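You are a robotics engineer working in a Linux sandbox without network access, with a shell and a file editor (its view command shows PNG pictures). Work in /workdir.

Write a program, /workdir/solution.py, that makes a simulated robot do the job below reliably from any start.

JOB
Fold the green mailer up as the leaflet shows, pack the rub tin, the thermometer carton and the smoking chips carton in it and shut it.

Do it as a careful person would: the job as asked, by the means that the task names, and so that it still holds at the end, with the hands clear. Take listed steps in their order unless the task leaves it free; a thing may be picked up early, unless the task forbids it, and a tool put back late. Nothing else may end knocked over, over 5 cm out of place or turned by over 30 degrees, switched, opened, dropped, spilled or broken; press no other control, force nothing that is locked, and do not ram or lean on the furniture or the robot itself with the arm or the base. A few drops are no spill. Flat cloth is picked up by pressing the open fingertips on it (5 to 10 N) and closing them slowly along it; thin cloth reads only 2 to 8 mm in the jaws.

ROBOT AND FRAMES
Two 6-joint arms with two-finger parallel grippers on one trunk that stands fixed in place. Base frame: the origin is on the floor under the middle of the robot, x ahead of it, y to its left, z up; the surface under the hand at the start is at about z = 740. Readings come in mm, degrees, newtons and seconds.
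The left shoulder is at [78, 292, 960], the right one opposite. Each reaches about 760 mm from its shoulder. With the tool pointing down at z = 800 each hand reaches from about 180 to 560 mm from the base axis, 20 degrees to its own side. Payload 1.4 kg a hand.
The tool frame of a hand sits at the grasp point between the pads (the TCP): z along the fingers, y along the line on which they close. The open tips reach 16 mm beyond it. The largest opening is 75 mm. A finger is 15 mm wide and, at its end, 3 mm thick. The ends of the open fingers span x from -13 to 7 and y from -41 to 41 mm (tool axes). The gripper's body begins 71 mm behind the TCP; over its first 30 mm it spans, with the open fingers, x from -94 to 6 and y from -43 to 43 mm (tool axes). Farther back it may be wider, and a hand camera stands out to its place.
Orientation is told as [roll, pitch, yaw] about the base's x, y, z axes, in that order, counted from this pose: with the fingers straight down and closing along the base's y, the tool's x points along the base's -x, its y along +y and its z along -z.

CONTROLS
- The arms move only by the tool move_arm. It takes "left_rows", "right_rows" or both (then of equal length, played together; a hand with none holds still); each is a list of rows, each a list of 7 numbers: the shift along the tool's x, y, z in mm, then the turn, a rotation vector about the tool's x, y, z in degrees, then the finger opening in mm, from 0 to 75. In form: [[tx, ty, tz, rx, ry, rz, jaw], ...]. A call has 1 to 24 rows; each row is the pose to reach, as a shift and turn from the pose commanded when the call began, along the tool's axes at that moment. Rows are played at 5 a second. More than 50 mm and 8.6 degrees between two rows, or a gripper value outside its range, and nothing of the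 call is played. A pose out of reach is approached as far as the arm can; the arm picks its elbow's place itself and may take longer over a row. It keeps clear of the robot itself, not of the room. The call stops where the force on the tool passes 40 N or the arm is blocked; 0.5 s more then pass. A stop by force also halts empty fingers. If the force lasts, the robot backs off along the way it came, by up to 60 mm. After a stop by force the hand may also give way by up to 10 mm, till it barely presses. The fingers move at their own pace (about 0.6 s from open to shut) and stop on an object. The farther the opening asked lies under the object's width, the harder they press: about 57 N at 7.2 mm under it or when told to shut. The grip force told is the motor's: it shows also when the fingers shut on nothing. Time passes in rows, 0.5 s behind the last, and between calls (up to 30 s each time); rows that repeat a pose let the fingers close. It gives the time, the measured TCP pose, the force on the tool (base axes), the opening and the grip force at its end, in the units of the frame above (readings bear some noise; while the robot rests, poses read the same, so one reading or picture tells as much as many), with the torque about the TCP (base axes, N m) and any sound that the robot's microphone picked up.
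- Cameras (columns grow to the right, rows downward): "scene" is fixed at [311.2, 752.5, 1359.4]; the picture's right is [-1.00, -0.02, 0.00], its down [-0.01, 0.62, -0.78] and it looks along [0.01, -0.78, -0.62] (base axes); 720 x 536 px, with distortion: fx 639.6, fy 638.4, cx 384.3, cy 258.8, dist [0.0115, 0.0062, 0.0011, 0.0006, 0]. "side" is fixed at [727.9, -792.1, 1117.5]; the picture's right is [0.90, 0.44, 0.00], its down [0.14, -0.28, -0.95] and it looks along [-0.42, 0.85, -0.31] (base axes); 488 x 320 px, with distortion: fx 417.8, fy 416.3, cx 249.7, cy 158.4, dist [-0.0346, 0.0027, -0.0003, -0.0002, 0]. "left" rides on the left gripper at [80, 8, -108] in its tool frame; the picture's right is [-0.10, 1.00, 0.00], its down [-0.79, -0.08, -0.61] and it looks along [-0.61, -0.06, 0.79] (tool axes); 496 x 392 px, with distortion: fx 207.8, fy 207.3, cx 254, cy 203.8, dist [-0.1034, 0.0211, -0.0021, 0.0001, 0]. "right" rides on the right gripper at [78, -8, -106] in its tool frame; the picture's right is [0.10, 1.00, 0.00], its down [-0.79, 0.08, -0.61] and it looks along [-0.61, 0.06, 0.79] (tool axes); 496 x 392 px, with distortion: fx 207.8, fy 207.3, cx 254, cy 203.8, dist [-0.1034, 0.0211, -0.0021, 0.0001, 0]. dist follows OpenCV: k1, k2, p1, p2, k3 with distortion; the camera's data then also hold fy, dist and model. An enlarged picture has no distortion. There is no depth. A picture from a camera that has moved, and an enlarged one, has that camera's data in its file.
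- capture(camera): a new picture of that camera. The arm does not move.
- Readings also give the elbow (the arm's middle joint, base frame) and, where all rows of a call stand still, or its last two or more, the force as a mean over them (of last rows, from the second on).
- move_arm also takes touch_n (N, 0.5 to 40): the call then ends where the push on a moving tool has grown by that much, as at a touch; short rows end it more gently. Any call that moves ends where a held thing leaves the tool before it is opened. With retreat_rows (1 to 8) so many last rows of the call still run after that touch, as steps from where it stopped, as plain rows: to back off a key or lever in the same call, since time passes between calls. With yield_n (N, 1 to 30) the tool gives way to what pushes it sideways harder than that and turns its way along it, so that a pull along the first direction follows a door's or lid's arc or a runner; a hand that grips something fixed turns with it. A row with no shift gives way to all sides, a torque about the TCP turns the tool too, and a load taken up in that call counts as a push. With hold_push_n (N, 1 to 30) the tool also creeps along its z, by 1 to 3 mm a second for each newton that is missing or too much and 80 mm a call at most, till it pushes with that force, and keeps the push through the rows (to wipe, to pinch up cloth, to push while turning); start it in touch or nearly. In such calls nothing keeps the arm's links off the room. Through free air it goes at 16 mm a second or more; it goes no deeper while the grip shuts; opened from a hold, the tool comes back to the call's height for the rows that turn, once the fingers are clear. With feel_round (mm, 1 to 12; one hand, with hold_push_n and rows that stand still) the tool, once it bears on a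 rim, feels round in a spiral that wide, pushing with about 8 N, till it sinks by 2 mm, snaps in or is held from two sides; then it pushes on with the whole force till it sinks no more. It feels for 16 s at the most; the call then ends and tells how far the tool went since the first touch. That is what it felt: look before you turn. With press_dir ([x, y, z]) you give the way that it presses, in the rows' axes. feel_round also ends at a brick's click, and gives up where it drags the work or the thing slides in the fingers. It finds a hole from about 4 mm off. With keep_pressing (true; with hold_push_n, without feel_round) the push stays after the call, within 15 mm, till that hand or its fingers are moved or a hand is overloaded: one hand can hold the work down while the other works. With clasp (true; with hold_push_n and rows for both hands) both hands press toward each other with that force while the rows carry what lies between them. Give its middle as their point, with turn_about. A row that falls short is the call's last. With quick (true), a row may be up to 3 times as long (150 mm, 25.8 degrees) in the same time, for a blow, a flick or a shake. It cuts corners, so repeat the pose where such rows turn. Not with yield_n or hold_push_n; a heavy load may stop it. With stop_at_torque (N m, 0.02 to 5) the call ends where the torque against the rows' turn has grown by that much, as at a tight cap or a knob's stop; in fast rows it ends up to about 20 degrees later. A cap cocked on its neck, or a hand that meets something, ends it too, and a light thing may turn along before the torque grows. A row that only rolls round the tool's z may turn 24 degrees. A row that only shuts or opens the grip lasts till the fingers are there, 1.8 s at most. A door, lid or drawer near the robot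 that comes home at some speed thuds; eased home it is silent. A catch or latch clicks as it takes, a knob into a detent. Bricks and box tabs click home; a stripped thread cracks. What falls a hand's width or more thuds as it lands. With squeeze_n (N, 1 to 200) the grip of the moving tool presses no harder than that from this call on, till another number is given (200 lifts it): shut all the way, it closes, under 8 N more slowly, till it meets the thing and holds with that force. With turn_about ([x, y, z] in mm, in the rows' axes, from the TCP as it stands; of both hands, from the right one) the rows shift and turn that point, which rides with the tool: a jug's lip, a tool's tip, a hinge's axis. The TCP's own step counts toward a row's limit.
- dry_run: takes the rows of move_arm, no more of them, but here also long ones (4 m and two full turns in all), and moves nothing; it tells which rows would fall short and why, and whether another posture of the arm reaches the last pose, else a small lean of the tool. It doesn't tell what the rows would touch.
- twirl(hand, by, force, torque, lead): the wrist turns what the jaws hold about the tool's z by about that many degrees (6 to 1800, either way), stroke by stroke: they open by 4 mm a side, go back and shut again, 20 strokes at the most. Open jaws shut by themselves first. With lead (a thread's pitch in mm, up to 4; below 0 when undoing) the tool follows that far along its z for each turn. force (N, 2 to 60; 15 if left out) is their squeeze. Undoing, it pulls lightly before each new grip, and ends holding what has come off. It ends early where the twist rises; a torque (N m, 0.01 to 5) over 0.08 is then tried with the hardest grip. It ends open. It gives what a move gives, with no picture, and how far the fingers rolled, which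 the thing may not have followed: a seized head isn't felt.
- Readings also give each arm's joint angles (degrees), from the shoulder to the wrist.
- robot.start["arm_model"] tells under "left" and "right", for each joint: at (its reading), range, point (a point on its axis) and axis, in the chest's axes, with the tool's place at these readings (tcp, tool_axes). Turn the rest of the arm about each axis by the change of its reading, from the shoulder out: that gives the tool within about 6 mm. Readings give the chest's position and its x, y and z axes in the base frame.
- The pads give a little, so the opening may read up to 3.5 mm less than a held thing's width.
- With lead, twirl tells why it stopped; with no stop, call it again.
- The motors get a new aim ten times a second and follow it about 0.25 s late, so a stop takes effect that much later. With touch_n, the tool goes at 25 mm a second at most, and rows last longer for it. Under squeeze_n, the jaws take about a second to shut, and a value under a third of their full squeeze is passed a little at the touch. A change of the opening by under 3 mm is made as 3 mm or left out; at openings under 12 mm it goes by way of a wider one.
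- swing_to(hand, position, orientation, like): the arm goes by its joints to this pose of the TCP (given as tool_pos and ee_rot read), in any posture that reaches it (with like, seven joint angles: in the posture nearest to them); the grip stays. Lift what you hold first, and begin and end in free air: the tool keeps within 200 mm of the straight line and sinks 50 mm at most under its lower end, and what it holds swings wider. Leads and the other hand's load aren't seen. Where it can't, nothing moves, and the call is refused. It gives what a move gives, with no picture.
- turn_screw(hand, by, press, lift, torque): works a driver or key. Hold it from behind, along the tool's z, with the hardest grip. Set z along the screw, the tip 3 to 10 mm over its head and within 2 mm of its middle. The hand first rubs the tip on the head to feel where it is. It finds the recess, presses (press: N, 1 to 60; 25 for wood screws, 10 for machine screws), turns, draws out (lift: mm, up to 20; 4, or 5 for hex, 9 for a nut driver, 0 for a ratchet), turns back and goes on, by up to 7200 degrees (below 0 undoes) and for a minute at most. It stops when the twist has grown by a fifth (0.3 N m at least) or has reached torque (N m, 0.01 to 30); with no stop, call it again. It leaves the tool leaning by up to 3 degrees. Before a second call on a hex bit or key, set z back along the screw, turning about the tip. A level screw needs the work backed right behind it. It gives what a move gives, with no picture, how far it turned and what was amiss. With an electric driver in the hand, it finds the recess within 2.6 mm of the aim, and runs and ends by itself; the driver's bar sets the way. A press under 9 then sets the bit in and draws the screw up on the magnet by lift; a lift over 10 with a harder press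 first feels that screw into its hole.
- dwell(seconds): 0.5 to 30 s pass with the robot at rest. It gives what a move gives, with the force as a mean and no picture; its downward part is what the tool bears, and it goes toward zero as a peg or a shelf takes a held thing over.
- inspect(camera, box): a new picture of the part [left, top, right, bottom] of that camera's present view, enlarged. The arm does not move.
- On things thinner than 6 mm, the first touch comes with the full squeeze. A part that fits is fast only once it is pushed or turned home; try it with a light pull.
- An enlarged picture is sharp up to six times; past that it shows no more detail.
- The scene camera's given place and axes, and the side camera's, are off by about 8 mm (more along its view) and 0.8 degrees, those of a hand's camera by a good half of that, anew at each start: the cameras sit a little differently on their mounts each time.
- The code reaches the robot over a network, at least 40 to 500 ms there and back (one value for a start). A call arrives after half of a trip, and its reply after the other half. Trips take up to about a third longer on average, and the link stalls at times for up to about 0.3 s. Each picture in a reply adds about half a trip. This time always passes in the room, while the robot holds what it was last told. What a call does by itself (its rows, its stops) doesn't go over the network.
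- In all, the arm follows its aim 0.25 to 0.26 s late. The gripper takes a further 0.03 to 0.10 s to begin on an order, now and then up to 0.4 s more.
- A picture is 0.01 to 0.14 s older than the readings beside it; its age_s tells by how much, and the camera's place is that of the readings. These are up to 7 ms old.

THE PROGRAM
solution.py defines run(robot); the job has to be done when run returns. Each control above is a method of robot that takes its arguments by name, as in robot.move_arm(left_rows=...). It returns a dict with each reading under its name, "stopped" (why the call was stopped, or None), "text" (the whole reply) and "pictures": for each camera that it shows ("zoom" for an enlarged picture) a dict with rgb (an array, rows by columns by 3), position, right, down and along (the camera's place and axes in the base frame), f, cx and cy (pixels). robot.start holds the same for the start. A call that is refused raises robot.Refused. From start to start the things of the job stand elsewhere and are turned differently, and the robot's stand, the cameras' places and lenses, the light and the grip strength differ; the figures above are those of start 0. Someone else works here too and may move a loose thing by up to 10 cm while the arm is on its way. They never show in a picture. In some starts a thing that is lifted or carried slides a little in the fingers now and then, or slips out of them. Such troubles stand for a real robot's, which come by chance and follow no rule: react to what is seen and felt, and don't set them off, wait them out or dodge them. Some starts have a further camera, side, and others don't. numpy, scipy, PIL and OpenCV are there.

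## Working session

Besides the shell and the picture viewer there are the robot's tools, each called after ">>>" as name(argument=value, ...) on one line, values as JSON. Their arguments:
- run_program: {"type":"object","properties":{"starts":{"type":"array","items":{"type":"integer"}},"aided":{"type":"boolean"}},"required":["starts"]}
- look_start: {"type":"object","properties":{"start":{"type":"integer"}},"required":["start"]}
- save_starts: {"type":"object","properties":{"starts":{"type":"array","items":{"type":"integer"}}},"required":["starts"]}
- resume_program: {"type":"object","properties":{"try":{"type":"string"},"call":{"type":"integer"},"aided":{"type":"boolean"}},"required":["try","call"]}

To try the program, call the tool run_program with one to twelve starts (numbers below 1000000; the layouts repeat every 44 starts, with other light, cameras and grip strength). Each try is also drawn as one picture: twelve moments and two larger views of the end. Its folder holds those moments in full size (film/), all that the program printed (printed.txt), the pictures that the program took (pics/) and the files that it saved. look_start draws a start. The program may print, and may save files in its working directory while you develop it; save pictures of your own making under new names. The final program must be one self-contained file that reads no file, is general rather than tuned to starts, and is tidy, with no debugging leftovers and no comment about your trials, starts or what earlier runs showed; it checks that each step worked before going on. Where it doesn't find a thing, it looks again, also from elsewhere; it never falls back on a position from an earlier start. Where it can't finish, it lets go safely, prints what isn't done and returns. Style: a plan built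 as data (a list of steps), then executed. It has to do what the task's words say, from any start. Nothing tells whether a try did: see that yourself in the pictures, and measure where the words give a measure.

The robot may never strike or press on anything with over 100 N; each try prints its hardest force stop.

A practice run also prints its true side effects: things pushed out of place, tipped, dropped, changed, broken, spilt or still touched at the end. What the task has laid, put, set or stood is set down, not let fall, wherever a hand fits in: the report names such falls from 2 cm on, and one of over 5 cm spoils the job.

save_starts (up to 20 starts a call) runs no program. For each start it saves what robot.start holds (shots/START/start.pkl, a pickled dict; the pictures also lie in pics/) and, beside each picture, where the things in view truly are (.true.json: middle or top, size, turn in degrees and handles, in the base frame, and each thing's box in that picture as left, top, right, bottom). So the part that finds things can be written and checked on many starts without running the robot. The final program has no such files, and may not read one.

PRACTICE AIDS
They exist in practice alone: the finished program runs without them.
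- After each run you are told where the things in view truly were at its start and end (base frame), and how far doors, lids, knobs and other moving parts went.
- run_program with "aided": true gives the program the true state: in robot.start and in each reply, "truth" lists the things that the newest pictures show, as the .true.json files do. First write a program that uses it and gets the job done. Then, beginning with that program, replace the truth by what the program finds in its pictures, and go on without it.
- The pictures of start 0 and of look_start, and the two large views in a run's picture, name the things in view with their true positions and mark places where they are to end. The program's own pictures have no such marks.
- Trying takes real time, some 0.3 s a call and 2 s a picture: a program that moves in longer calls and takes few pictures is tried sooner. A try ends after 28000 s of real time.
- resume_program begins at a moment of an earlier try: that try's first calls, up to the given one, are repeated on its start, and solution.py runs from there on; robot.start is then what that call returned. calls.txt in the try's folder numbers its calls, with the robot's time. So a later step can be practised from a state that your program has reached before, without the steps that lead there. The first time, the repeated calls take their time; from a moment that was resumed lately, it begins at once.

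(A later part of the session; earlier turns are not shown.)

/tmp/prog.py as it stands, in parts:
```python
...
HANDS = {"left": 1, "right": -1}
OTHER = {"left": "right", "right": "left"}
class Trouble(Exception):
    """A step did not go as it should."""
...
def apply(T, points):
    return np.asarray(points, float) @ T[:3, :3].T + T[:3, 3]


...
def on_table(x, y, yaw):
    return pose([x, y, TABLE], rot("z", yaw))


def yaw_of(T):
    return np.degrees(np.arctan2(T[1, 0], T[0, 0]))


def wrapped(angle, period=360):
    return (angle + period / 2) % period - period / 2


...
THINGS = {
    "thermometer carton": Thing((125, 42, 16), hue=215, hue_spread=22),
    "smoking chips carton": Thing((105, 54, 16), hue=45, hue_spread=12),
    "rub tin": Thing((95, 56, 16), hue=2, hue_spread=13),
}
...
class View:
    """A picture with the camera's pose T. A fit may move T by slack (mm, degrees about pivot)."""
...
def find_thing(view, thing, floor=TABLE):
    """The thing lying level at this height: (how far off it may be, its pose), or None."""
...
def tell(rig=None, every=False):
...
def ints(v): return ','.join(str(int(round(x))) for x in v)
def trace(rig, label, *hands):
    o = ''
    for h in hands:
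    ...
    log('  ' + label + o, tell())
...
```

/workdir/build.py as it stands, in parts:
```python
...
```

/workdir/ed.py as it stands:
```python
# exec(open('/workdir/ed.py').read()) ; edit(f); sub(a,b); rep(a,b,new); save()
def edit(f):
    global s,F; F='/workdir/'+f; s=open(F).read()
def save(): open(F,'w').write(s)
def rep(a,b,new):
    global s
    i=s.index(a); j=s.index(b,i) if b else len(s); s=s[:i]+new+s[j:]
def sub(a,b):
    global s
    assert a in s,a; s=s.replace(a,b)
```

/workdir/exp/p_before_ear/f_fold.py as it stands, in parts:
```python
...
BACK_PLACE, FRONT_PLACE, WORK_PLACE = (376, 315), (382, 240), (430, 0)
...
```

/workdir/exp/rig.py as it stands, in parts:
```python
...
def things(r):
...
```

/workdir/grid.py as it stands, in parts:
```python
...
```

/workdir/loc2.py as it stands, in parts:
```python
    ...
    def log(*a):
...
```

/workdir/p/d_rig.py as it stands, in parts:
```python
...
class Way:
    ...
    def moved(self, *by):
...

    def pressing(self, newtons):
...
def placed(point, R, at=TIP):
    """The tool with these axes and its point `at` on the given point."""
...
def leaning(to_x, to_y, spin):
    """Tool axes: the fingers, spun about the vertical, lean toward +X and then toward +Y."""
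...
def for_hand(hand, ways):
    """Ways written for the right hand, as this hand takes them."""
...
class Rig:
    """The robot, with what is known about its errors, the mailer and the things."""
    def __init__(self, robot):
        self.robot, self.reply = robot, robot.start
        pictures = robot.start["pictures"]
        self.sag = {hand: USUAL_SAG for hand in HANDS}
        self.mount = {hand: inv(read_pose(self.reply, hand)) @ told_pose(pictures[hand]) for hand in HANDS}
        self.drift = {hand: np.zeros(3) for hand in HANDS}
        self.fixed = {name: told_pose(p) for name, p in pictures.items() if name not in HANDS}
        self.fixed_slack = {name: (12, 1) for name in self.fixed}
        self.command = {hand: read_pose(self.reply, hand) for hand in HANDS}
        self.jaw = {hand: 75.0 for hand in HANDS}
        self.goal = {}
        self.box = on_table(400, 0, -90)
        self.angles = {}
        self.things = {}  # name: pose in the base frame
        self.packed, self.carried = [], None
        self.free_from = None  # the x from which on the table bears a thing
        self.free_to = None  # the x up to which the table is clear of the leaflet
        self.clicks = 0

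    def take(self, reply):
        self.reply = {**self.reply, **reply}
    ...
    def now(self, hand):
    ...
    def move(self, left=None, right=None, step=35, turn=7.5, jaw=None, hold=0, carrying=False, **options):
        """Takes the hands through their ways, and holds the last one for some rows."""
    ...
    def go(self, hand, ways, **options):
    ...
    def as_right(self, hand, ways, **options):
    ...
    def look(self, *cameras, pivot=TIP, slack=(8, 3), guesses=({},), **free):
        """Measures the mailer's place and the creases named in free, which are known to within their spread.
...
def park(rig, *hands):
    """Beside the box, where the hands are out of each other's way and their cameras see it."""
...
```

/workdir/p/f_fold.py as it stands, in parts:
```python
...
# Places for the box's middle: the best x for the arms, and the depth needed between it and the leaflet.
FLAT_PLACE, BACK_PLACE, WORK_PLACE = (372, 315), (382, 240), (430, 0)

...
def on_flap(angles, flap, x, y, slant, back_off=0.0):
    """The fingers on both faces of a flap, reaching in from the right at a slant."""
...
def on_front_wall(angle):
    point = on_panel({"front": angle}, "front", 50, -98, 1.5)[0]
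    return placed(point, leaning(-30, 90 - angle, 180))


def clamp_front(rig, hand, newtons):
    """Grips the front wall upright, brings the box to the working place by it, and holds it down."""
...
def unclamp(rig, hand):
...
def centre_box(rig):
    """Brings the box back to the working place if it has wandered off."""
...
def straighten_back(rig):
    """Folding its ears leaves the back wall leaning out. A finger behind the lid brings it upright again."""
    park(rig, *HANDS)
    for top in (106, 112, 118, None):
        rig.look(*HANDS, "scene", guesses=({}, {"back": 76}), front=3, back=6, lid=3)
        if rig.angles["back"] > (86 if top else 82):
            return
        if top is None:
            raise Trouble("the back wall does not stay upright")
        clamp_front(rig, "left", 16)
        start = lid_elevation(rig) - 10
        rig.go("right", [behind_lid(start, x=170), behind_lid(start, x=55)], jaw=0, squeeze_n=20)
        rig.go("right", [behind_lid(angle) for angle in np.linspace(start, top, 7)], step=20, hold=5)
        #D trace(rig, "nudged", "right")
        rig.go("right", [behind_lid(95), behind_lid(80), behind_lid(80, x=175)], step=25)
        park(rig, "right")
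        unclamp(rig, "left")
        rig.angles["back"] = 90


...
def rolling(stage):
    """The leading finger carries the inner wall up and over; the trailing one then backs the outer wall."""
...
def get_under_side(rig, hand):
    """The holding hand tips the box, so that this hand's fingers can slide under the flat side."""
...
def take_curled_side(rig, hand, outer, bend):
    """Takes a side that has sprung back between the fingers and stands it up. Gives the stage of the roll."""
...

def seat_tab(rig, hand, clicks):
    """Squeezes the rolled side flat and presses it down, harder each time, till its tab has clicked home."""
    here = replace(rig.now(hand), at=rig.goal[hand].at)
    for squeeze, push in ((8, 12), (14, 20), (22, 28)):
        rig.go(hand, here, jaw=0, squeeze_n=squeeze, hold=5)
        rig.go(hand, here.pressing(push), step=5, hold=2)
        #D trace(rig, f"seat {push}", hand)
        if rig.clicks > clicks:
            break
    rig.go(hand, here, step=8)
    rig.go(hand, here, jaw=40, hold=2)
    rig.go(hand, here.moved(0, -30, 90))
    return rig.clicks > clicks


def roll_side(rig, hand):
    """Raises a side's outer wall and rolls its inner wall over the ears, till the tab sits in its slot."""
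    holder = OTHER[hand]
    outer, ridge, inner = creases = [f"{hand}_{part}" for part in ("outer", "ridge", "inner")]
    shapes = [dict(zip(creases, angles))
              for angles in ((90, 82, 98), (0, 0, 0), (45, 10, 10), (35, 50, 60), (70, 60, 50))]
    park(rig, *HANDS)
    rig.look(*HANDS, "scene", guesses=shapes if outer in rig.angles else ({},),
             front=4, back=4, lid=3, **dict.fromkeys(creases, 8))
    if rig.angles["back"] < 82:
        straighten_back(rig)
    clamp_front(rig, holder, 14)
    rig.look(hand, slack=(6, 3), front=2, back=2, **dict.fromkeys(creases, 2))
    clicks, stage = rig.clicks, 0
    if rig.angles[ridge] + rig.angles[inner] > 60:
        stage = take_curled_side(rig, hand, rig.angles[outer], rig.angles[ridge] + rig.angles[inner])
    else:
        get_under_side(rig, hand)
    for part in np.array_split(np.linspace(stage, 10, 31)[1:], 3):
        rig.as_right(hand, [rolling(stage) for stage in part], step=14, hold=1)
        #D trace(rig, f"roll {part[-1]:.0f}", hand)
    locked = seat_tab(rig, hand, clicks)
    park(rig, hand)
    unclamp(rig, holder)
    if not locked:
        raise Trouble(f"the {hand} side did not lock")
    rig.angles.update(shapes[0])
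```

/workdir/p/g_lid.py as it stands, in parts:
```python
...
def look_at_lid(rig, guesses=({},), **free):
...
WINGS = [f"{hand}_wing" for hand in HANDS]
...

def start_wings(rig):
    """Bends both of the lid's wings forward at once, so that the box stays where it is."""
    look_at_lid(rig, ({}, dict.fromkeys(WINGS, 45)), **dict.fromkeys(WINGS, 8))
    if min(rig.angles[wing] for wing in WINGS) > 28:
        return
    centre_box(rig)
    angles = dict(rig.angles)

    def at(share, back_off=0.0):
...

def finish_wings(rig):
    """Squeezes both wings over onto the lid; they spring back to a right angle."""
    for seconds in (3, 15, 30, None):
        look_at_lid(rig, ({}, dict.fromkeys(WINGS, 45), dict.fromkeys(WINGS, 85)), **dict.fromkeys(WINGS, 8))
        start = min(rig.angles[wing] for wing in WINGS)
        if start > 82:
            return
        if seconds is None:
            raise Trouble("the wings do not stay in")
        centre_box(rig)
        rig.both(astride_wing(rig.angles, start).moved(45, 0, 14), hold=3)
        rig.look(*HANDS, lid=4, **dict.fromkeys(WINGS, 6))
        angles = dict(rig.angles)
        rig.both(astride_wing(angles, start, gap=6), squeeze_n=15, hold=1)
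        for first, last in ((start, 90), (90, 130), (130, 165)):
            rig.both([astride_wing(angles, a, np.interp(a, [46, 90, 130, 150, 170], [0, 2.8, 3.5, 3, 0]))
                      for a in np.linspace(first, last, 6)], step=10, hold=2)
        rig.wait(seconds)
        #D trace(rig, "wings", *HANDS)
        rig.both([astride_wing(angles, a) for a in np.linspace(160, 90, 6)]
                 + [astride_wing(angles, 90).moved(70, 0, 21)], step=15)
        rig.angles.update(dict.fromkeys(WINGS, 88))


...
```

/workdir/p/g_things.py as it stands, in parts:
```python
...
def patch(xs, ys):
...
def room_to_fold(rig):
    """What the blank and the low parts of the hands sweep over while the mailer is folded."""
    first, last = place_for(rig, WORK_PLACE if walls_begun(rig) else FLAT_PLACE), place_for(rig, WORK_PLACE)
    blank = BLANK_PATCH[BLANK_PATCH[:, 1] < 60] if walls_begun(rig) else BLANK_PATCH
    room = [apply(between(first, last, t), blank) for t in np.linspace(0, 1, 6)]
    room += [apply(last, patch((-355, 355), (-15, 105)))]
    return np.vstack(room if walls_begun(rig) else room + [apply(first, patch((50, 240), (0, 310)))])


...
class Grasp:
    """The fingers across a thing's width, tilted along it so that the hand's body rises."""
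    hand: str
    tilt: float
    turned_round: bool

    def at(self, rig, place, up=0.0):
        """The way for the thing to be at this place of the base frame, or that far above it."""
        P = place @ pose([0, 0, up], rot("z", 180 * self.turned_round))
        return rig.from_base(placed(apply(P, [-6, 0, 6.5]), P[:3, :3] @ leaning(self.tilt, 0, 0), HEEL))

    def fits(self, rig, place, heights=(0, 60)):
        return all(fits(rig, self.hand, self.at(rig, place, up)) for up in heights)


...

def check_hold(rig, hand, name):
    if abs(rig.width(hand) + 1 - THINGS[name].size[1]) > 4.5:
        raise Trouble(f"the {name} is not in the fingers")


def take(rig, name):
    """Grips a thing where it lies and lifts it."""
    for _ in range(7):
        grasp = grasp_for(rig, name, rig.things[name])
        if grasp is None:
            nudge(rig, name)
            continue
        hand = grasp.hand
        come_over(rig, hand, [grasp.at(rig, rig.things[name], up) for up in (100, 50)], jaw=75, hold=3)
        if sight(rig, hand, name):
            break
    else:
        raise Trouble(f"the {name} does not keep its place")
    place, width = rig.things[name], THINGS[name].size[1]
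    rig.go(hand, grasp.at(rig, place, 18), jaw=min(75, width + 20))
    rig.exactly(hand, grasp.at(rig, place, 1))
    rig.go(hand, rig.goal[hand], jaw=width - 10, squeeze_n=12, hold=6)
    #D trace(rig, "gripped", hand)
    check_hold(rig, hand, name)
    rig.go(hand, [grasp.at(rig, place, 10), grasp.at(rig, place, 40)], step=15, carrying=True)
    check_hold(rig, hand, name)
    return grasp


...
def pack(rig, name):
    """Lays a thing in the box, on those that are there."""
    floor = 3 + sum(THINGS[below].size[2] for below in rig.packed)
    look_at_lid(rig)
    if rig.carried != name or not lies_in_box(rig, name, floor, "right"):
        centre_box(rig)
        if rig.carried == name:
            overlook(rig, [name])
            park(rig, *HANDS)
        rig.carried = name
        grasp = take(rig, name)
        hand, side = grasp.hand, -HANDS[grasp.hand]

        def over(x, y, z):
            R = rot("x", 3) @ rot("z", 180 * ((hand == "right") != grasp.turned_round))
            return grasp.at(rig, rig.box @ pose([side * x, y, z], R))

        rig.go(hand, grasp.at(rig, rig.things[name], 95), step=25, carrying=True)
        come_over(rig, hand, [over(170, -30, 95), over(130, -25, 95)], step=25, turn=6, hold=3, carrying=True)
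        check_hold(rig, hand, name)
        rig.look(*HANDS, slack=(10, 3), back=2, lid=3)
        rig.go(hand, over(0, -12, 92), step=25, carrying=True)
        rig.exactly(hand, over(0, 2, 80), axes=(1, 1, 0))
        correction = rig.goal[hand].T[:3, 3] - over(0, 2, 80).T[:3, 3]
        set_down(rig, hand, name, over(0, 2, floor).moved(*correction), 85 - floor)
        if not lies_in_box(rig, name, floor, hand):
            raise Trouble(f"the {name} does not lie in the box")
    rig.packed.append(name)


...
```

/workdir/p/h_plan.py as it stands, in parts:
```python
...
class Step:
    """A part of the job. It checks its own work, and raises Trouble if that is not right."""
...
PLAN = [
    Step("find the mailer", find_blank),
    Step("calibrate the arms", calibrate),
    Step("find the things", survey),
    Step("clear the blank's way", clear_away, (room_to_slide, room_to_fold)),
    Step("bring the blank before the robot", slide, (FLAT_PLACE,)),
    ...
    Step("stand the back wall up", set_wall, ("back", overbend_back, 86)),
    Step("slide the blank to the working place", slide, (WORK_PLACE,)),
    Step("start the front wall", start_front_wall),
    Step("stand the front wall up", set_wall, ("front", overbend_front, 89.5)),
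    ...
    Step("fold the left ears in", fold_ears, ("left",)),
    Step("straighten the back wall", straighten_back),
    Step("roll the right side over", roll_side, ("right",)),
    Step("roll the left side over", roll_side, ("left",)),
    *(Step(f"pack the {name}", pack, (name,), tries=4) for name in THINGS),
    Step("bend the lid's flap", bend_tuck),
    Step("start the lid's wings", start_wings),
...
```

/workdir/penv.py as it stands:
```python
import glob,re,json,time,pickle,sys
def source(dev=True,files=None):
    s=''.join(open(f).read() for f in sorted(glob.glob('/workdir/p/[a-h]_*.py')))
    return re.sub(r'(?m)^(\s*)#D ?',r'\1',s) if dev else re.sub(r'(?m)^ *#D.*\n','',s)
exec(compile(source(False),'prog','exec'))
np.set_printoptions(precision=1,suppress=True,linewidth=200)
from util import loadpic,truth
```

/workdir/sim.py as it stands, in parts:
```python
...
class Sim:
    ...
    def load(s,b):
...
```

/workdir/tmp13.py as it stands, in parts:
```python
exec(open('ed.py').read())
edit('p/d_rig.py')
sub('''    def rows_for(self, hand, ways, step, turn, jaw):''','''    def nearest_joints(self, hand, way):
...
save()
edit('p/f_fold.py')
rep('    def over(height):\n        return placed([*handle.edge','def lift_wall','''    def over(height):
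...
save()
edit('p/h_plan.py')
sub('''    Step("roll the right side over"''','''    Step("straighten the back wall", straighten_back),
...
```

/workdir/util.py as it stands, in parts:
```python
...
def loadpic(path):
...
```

```bash
cd /workdir && python3 - <<'E'
exec(open('ed.py').read())
edit('p/f_fold.py')
sub('FLAT_PLACE, BACK_PLACE, WORK_PLACE = (372, 315), (382, 240), (430, 0)','FLAT_PLACE, BACK_PLACE, FRONT_PLACE, WORK_PLACE = (372, 315), (378, 240), (441, 0), (430, 0)')
sub('return placed(point, leaning(-30, 90 - angle, 180))','return placed(point, leaning(-30, max(0, 90 - angle), 180))')
rep('def seat_tab','def roll_side','''def seat_tab(rig, hand):
    """Squeezes the rolled side flat and presses it down, harder each time, till its tab has clicked home."""
    here = replace(rig.now(hand), at=rig.goal[hand].at)
    for squeeze, push in ((8, 12), (14, 20), (20, 25)):
        rig.go(hand, here, jaw=0, squeeze_n=squeeze, hold=5)
        rig.go(hand, here.pressing(push), step=5, hold=2)
        #D trace(rig, f"seat {push}", hand)
        if rig.clicks > rig.clicks_before[hand]:
            break
    rig.go(hand, here, step=8)
    rig.go(hand, here, jaw=40, hold=2)
    rig.go(hand, here.moved(0, -30, 90))


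''')
rep('def roll_side',None,'''def roll_side(rig, hand):
    """Raises a side's outer wall and rolls its inner wall over the ears, till the tab sits in its slot."""
    holder = OTHER[hand]
    outer, ridge, inner = creases = [f"{hand}_{part}" for part in ("outer", "ridge", "inner")]
    shapes = [dict(zip(creases, angles))
              for angles in ((90, 82, 98), (0, 0, 0), (45, 10, 10), (35, 50, 60), (55, 40, 70))]
    if hand in rig.clicks_before:
        park(rig, *HANDS)
        rig.look(*HANDS, "scene", guesses=[{**shape, "back": back} for shape in shapes for back in (90, 72)],
                 front=4, back=6, lid=3, **dict.fromkeys(creases, 10))
    if rig.clicks == rig.clicks_before.setdefault(hand, rig.clicks):
        straighten_back(rig)
        clamp_front(rig, holder, 14)
        rig.look(hand, slack=(6, 3), front=2, back=2, **dict.fromkeys(creases, 3))
        stage = 0
        if rig.angles[ridge] + rig.angles[inner] > 60:
            stage = take_curled_side(rig, hand, rig.angles[outer], rig.angles[ridge] + rig.angles[inner])
        else:
            get_under_side(rig, hand)
        for part in np.array_split(np.linspace(stage, 10, 31)[1:], 3):
            rig.as_right(hand, [rolling(stage) for stage in part], step=14, hold=1)
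            #D trace(rig, f"roll {part[-1]:.0f}", hand)
        seat_tab(rig, hand)
        park(rig, hand)
        unclamp(rig, holder)
    if rig.clicks == rig.clicks_before[hand]:
        raise Trouble(f"the {hand} side did not lock")
    rig.angles.update(shapes[0])


''')
sub('''        rig.look(*HANDS, "scene", guesses=({}, {"back": 76}), front=3, back=6, lid=3)''','''        rig.look(*HANDS, "scene", guesses=({}, {"back": 80}, {"back": 68}), front=3, back=6, lid=3)''')
sub('''    """Folding its ears leaves the back wall leaning out. A finger behind the lid brings it upright again."""''','''    """Where work on its ears has left the back wall leaning out, a finger behind the lid brings it upright."""''')
save()
edit('p/d_rig.py')
sub('''        self.clicks = 0
''','''        self.clicks = 0
        self.clicks_before = {}  # side: the clicks that had been heard when work on it began
''')
save()
edit('p/g_lid.py')
rep('def start_wings','def finish_wings','''def twist_wings(rig, peak, rest, slant):
    """Grips both of the lid's wings, so that the box stays where it is, bends them to peak and follows them back."""
    angles = dict(rig.angles)

    def at(share, end=peak, back_off=0.0):
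        """Each hand, this share of the way from its wing's present angle to the end."""
        shapes = [{**angles, "right_wing": max(-2, angles[wing]) * (1 - share) + end * share} for wing in WINGS]
        return {hand: for_hand(hand, on_flap(shape, "right_wing", 122, 176, slant, back_off))
                for hand, shape in zip(HANDS, shapes)}

    def through(ways, newtons):
        rig.move(**{hand: [way[hand].pressing(newtons) for way in ways] for hand in HANDS}, hold=1)

    rig.move(**at(0, back_off=60), jaw=40)
    rig.move(**at(0), hold=1)
    rig.move(**at(0), jaw=0, squeeze_n=20, hold=3)
    through([at(share) for share in np.linspace(0, 1, 14)], 1)
    #D trace(rig, "bent", *HANDS)
    through([at(1, end) for end in np.linspace(peak, rest, 7)], 0)
    rig.move(**at(1, rest), jaw=30, hold=2)
    rig.move(**at(1, rest, 50))
    rig.angles.update(dict.fromkeys(WINGS, rest))
    look_at_lid(rig, ({}, *({wing: angles[wing]} for wing in WINGS)), back=4, **dict.fromkeys(WINGS, 8))


def spread_wings(rig):
    """Bends the wings a little backward, out of the way of the sides that are to swing up past them."""
    look_at_lid(rig, back=4, **dict.fromkeys(WINGS, 6))
    twist_wings(rig, -26, -6, 45)
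    if max(rig.angles[wing] for wing in WINGS) > 3:
        raise Trouble("a wing stays in the way of the sides")


def start_wings(rig):
    look_at_lid(rig, ({}, dict.fromkeys(WINGS, 45)), **dict.fromkeys(WINGS, 8))
    if min(rig.angles[wing] for wing in WINGS) < 28:
        centre_box(rig)
        twist_wings(rig, 94, 46, 22)
    if min(rig.angles[wing] for wing in WINGS) < 28:
        raise Trouble("a wing did not take the bend")


''')
save()
edit('p/h_plan.py')
sub('''    Step("slide the blank to the working place", slide, (WORK_PLACE,)),
''','''    Step("bend the lid's wings back", spread_wings),
    Step("slide the blank to the working place", slide, (FRONT_PLACE,)),
''')
sub('''    Step("straighten the back wall", straighten_back),
''','')
sub('''    Step("roll the left side over", roll_side, ("left",)),
''','''    Step("roll the left side over", roll_side, ("left",)),
    Step("straighten the back wall", straighten_back),
''')
save()
edit('p/g_things.py')
sub('patch((-355, 355), (-15, 105))','patch((-355, 355), (-15, 115))')
save()
E
cat > tmp18.py <<'E'
exec(open('penv.py').read())
import glob
from util import loadpic
def test(run,k,pic,hand,name,tilt):
    st=pickle.load(open(f'runs/{run}/step{k}.pkl','rb')); rig=Rig.__new__(Rig); rig.__dict__.update(st)
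    p=loadpic(f'runs/{run}/pics/{pic}_{hand}.png')
    for tilt in (10,20,30):
        g=Grasp(hand,tilt,False); place=on_table(400,0,0)
        v=View(p,rig.box@g.at(rig,place,1).T@rig.mount[hand],(1,1),None,True)
        f=find_thing(v,THINGS[name]); print(run,pic,tilt,f and (round(f[0],1),f[1][:2,3]-[400,0],round(wrapped(yaw_of(f[1]),180),1)))
test('061_start16',17,492,'right','thermometer carton',10)
E
python3 tmp18.py; grep -n "gripped\|^## 1[6-9]" runs/048_start16/log.txt | cut -c1-140 | tail -8; ls runs/048_start16/pics | grep png | tail -42 | tr '\n' ' '
```

```text
061_start16 492 10 (np.float64(1.9), array([59.8, -2.4]), np.float64(-2.3))
061_start16 492 20 None
061_start16 492 30 None
109:  gripped r 407,-43,5 e 3,-1,1 F 0,0,0 w41 {}
113:## 17 pack the smoking chips carton t=796.1 {}
116:  gripped l -313,191,6 e 1,2,1 F 1,3,0 w53 {}
120:## 18 pack the rub tin t=847.7 {}
123:  gripped l -373,-75,7 e 0,2,-1 F 0,0,0 w56 {}
127:## 19 bend the lid's flap t=896.1 {}
130:## 19r bend the lid's flap t=906.7 {}
133:## 19rr bend the lid's flap t=916.4 {}
426_right.png 428_left.png 429_right.png 435_left.png 454_left.png 455_right.png 457_left.png 458_right.png 459_scene.png 460_side.png 462_right.png 471_left.png 472_right.png 483_right.png 487_left.png 488_right.png 489_scene.png 490_side.png 492_left.png 504_left.png 505_right.png 517_left.png 520_left.png 521_right.png 522_scene.png 523_side.png 526_left.png 537_left.png 538_right.png 547_left.png 551_left.png 552_right.png 553_scene.png 554_side.png 561_left.png 562_right.png 563_scene.png 564_side.png 570_left.png 571_right.png 572_scene.png 573_side.png 
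```

```bash
cd /workdir && sed -i '$d' tmp18.py && cat >> tmp18.py <<'E'
test('048_start16',17,472,'right','thermometer carton',10)
test('048_start16',17,504,'left','smoking chips carton',10)
test('048_start16',17,537,'left','rub tin',10)
E
python3 tmp18.py; sed -n 106,126p runs/048_start16/log.txt | cut -c1-130; python3 grid.py tmp.png 4 330 runs/061_start16/pics/492_right.png runs/048_start16/pics/{472_right,504_left,537_left}.png
```

```text
048_start16 472 10 (np.float64(1.4), array([ 3.8, -0.4]), np.float64(-0.9))
048_start16 472 20 None
048_start16 472 30 None
048_start16 504 10 None
048_start16 504 20 (np.float64(3.7), array([5.2, 1.7]), np.float64(7.1))
048_start16 504 30 None
048_start16 537 10 (np.float64(2.6), array([-0.2, -0.5]), np.float64(-0.3))
048_start16 537 20 (np.float64(2.1), array([-0.5, -0.1]), np.float64(-0.3))
048_start16 537 30 None
## 16 pack the thermometer carton t=752.2 {}
  look lrss 1199/2 e 8,-1,0 d 0,1,0 0,-1,1 -1,0,-1 -1,0,-1 bw=86 l=6!0 tf=1 {}
  near the 1.7 6,-6,-1 {}
  gripped r 407,-43,5 e 3,-1,1 F 0,0,0 w41 {}
  look lr 467/52 e 7,0,0 d 0,2,0 0,-2,2 bw=86 l=4!0 {the=394,-128,841,-89,3}
  down r 6,3,14 e 0,-1,4 F 0,0,5 w41 {bw=87 the=424,7,752,-89,3}
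  near the 3.4 8,-3,1 {yaw=-91 l=-1 the=423,7,751,-90,0}
## 17 pack the smoking chips carton t=796.1 {}
  look lrss 1255/11 e 7,-1,0 d 1,1,0 0,-1,1 -1,0,0 -1,0,-1 bw=86 l=3!-1 tf=1 {}
  near smo 1.3 18,2,-1 {}
  gripped l -313,191,6 e 1,2,1 F 1,3,0 w53 {}
  look lr 538/98 e 7,-3,-1 d 0,2,1 0,-2,1 bw=87 l=-0 {smo=392,137,846,89,2}
  down l -7,2,26 e -1,-1,0 F -1,-2,2 w53 {l=-7 smo=420,2,768,88,3}
  near smo 2.2 10,-2,-1 {x=417 l=-1 smo=419,2,767,89,0}
## 18 pack the rub tin t=847.7 {}
  look lrss 1210/4 e 7,-1,0 d 0,1,0 1,-1,1 -2,0,-1 -1,0,-1 bw=87 l=0 tf=0 {}
  near rub 1.7 9,3,0 {}
  gripped l -373,-75,7 e 0,2,-1 F 0,0,0 w56 {}
  look lr 491/101 e 8,-2,-1 d 0,2,2 0,-2,1 bw=87 l=0 {rub=393,134,840,-91,2}
  down l 1,10,48 e 8,6,6 F 3,3,4 w56 {x=419 yaw=-89 l=-5 smo=420,3,768,91,4 rub=424,-7,784,-92,4}
  near rub 1.9 10,-2,-1 {l=-1 smo=420,3,767,91,0 rub=419,-5,783,-92,0}
```

View /workdir/tmp.png

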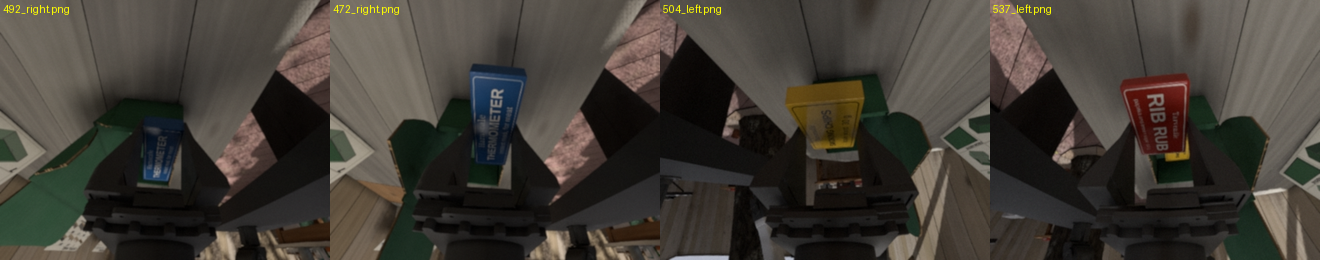

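```bash
cd /workdir && python3 - <<'E'
exec(open('ed.py').read())
edit('p/g_things.py')
sub('''    turned_round: bool

''','''    turned_round: bool
    off_centre: float = 0.0  # by how much the thing's middle lies beyond the fingers

''')
sub('apply(P, [-6, 0, 6.5])','apply(P, [-6 - self.off_centre, 0, 6.5])')
sub('''def take(rig, name):''','''def as_held(rig, name, grasp):
    """The grasp as the hand's camera sees it: the thing may be anywhere along its length in the fingers."""
    check_hold(rig, grasp.hand, name)
    view, place = rig.view(grasp.hand), on_table(400, 0, 0)
    view.T = rig.box @ Grasp(grasp.hand, grasp.tilt, False).at(rig, place, 1).T @ rig.mount[grasp.hand]
    found = find_thing(view, THINGS[name])
    #D log("  held", found and ints([found[0], *(found[1] - place)[:2, 3]]), grasp.tilt, tell())
    return grasp if found is None else replace(grasp, off_centre=found[1][0, 3] - place[0, 3])


def take(rig, name):''')
sub('''    rig.go(hand, [grasp.at(rig, place, 10), grasp.at(rig, place, 40)], step=15, carrying=True)
    check_hold(rig, hand, name)
    return grasp
''','''    rig.go(hand, [grasp.at(rig, place, 10), grasp.at(rig, place, 40)], step=15, hold=1, carrying=True)
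    return as_held(rig, name, grasp)
''')
sub('''        rig.go(hand, grasp.at(rig, rig.things[name], 95), step=25, carrying=True)
''','''        rig.go(hand, rig.goal[hand].moved(0, 0, 55), step=25, carrying=True)
''')
sub('''        check_hold(rig, hand, name)
        rig.look(*HANDS, slack=(10, 3), back=2, lid=3)
''','''        grasp = as_held(rig, name, grasp)
        rig.look(*HANDS, slack=(10, 3), back=2, lid=3)
''')
save()
E
./build.py dev; sed -n 1,200p loc2.py | head -80
```

```text
2214 lines
# local replica run of the real program: loc2.py "x=430,y=0,yaw=-90,free=800,fw=..."|SNAP first last [seed=N] [key=val sim params] ; snapshots loc/sK.pkl
import sys,time,re,glob; from sim import *
import sim as simmod
def setup(start,seed=None,quiet=False,extra=None,**P):
    os.chdir('/workdir/loc'); G={'__name__':'__main__'}
    src=re.sub(r'(?m)^( *)#D ?',r'\1',''.join(open(f).read() for f in sorted(glob.glob('/workdir/p/[a-h]_*.py'))))+open('/workdir/p/z_dev.py').read()+(open('/workdir/'+extra).read() if extra else '')
    open('/tmp/prog.py','w').write(src); exec(compile(src,'/tmp/prog.py','exec'),G); Rig,SHORT=G['Rig'],G['SHORT']; rig=Rig.__new__(Rig); sim=Sim(**P); rng=np.random.default_rng(seed); noise=seed is not None
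    if '=' in start:
        A=eval('dict('+start+')'); B=G['on_table'](A.pop('x',430),A.pop('y',0),A.pop('yaw',-90)); free=A.pop('free',800); items=A.pop('items',{})
        cmd={h:G['placed']([330,230*SG[h],990],G['aimed'](0,0,0)).T for h in SG}; jaw={h:75. for h in SG}; sim.place(B,A,cmd,jaw,{n:v for n,v in zip(ITEMS,items)}); sim.run(1.); sim.touched()
        rig.__dict__.update(sag={h:np.zeros(6) for h in SG},drift={h:np.zeros(3) for h in SG},fixed={'scene':0},command=dict(cmd),jaw=jaw,goal={},box=B,angles={n:np.ravel(A[s])[0] for n,s in SHORT.items() if s in A},things={},packed=[],carried=None,free_from=360,free_to=free,clicks=0)
        for n,v in zip(ITEMS,items): rig.things[n]=G['on_table'](*v)
    else:
        st,b=pickle.load(open(f'/workdir/loc/{start}.pkl','rb')); sim.load(b); rig.__dict__.update(st); rig.goal={h:G['Way'](**w) for h,w in st['goal'].items()}
    sim.start=rig.reply=sim.reply(); rig.robot=G['Spy'](sim); sim.lines=[]
    MUTE=r'[LR](tip|mid).\|(fw|base|.iw|.ow|l|tf|bw|.[fb]e|.lw|.wt|rub|thermometer|smoking)$|[fb]e\|.(ow|wt|iw)|base\||thermometer\|sm|smoking\|[rt]|rub\|smok|[bf]w\|.[iow][wt]|.[io]w\|.[ilow][wt]|^l\|.lw|fw\|tf'
    def log(*a):
        l=re.sub(r'\[ +','[',re.sub(r'(?<=\S)  +',' ',' '.join(map(str,a)))); c=sim.touched(MUTE); l+=(' <'+c+'>' if c else ''); sim.lines.append(l)
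        if not quiet and (not l.startswith('  look') or c): print(l[:220])
    def look(s,*cams,pivot=None,slack=None,guesses=None,**free):
        B=sim.body('base'); s.box=G['on_table'](*(B[:2,3]+noise*rng.normal(size=2)*1.2),np.degrees(np.arctan2(B[1,0],B[0,0]))+noise*rng.normal()*.5); A=sim.angles()
        s.angles={**s.angles,**{n:A[SHORT[n]]+noise*rng.normal()*1.5 for n in free}}; s.reply=sim.reply()
    def begin(rig,step):
        k=G['PLAN'].index(step); st={n:v for n,v in rig.__dict__.items() if n not in('robot','reply','goal')}; st['goal']={h:dict(w.__dict__) for h,w in rig.goal.items()}
        if seed is None: pickle.dump((st,sim.dump()),open(f'/workdir/loc/s{k}.pkl','wb'))
        log(f'## {k} {step.name} t={sim.d.time:.0f}',G['tell']())
    def item(n): T=sim.body(n); return T@pose([0,0,-8],np.eye(3))
    def overlook(rig,names): G['raise_hands'](rig,*SG); rig.things.update({n:item(n) for n in names})
    G.update(log=log,begin=begin,sim=sim,overlook=overlook,look_at_thing=lambda rig,hand,n,floor=740: item(n)); Rig.look=look
    return sim,G,rig
def play(sim,G,rig,first,last):
    for step in G['PLAN'][first:last+1]:
        step.tries=1
        if G['carry_out'](rig,step) is not None: return False
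    if last+1<len(G['PLAN']): G['begin'](rig,G['PLAN'][last+1])
    G['log']('END',G['tell'](every=True)); return True
if __name__=='__main__':
    sim,G,rig=setup(sys.argv[1],**{a.split('=')[0]:eval(a.split('=',1)[1]) for a in sys.argv[4:]}); t=time.time()
    play(sim,G,rig,int(sys.argv[2]),int(sys.argv[3])); print('real',round(time.time()-t),'sim',round(sim.d.time))
    if sim.film: sim.sheet()
```

```bash
cd /workdir && sed -i 's/clicks=0)/clicks=0,clicks_before={})/; s/G.update(log=log,/G.update(as_held=lambda rig,n,g: g,log=log,/' loc2.py && python3 - <<'E'
exec(open('penv.py').read())
print([ (i,s.name) for i,s in enumerate(PLAN)][8:])
E
timeout 500 python3 loc2.py "x=378,y=0,yaw=-90,free=640,bw=90,rlw=13" 9 9 2>&1 | tail; timeout 500 python3 loc2.py "x=388,y=6,yaw=-87,free=640,bw=86,rlw=15" 9 9 seed=1 2>&1 | tail
```

```text
[(8, 'stand the back wall up'), (9, "bend the lid's wings back"), (10, 'slide the blank to the working place'), (11, 'start the front wall'), (12, 'stand the front wall up'), (13, 'fold the right ears in'), (14, 'fold the left ears in'), (15, 'roll the right side over'), (16, 'roll the left side over'), (17, 'straighten the back wall'), (18, 'pack the thermometer carton'), (19, 'pack the smoking chips carton'), (20, 'pack the rub tin'), (21, "bend the lid's flap"), (22, "start the lid's wings"), (23, "fold the lid's wings"), (24, 'shut the lid'), (25, 'take the hands away')]
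## 9 bend the lid's wings back t=1 {x=378 yaw=-90 bw=90 rlw=13}
  bent l -118,68,126 e 0,0,0 F 0,-2,0 w3 r 118,68,127 e 0,0,1 F 0,-2,1 w3 {rlw=-26 llw=-25}
## 10 slide the blank to the working place t=19 {x=380 rlw=-3 llw=-6}
END {x=380 yaw=-90 bw=91 rlw=-3 llw=-6}
real 3 sim 19
  tilted right 2 120,76,124
  tilted right 4 119,78,124
  tilted right 6 118,80,124
  bent l -117,83,124 e 1,2,0 F 0,-4,1 w3 r 118,70,124 e 1,-10,0 F 0,-3,0 w2 {y=9 yaw=-91 l=2 rlw=-28 llw=-23}
  tilted right 6 118,80,124
  tilted right 4 119,78,124
  tilted right 2 120,76,124
## 10 slide the blank to the working place t=19 {x=390 y=5 yaw=-87 l=-1 rlw=-4 llw=-6}
END {x=390 y=5 yaw=-87 bw=86 rlw=-4 llw=-6}
real 3 sim 19
```

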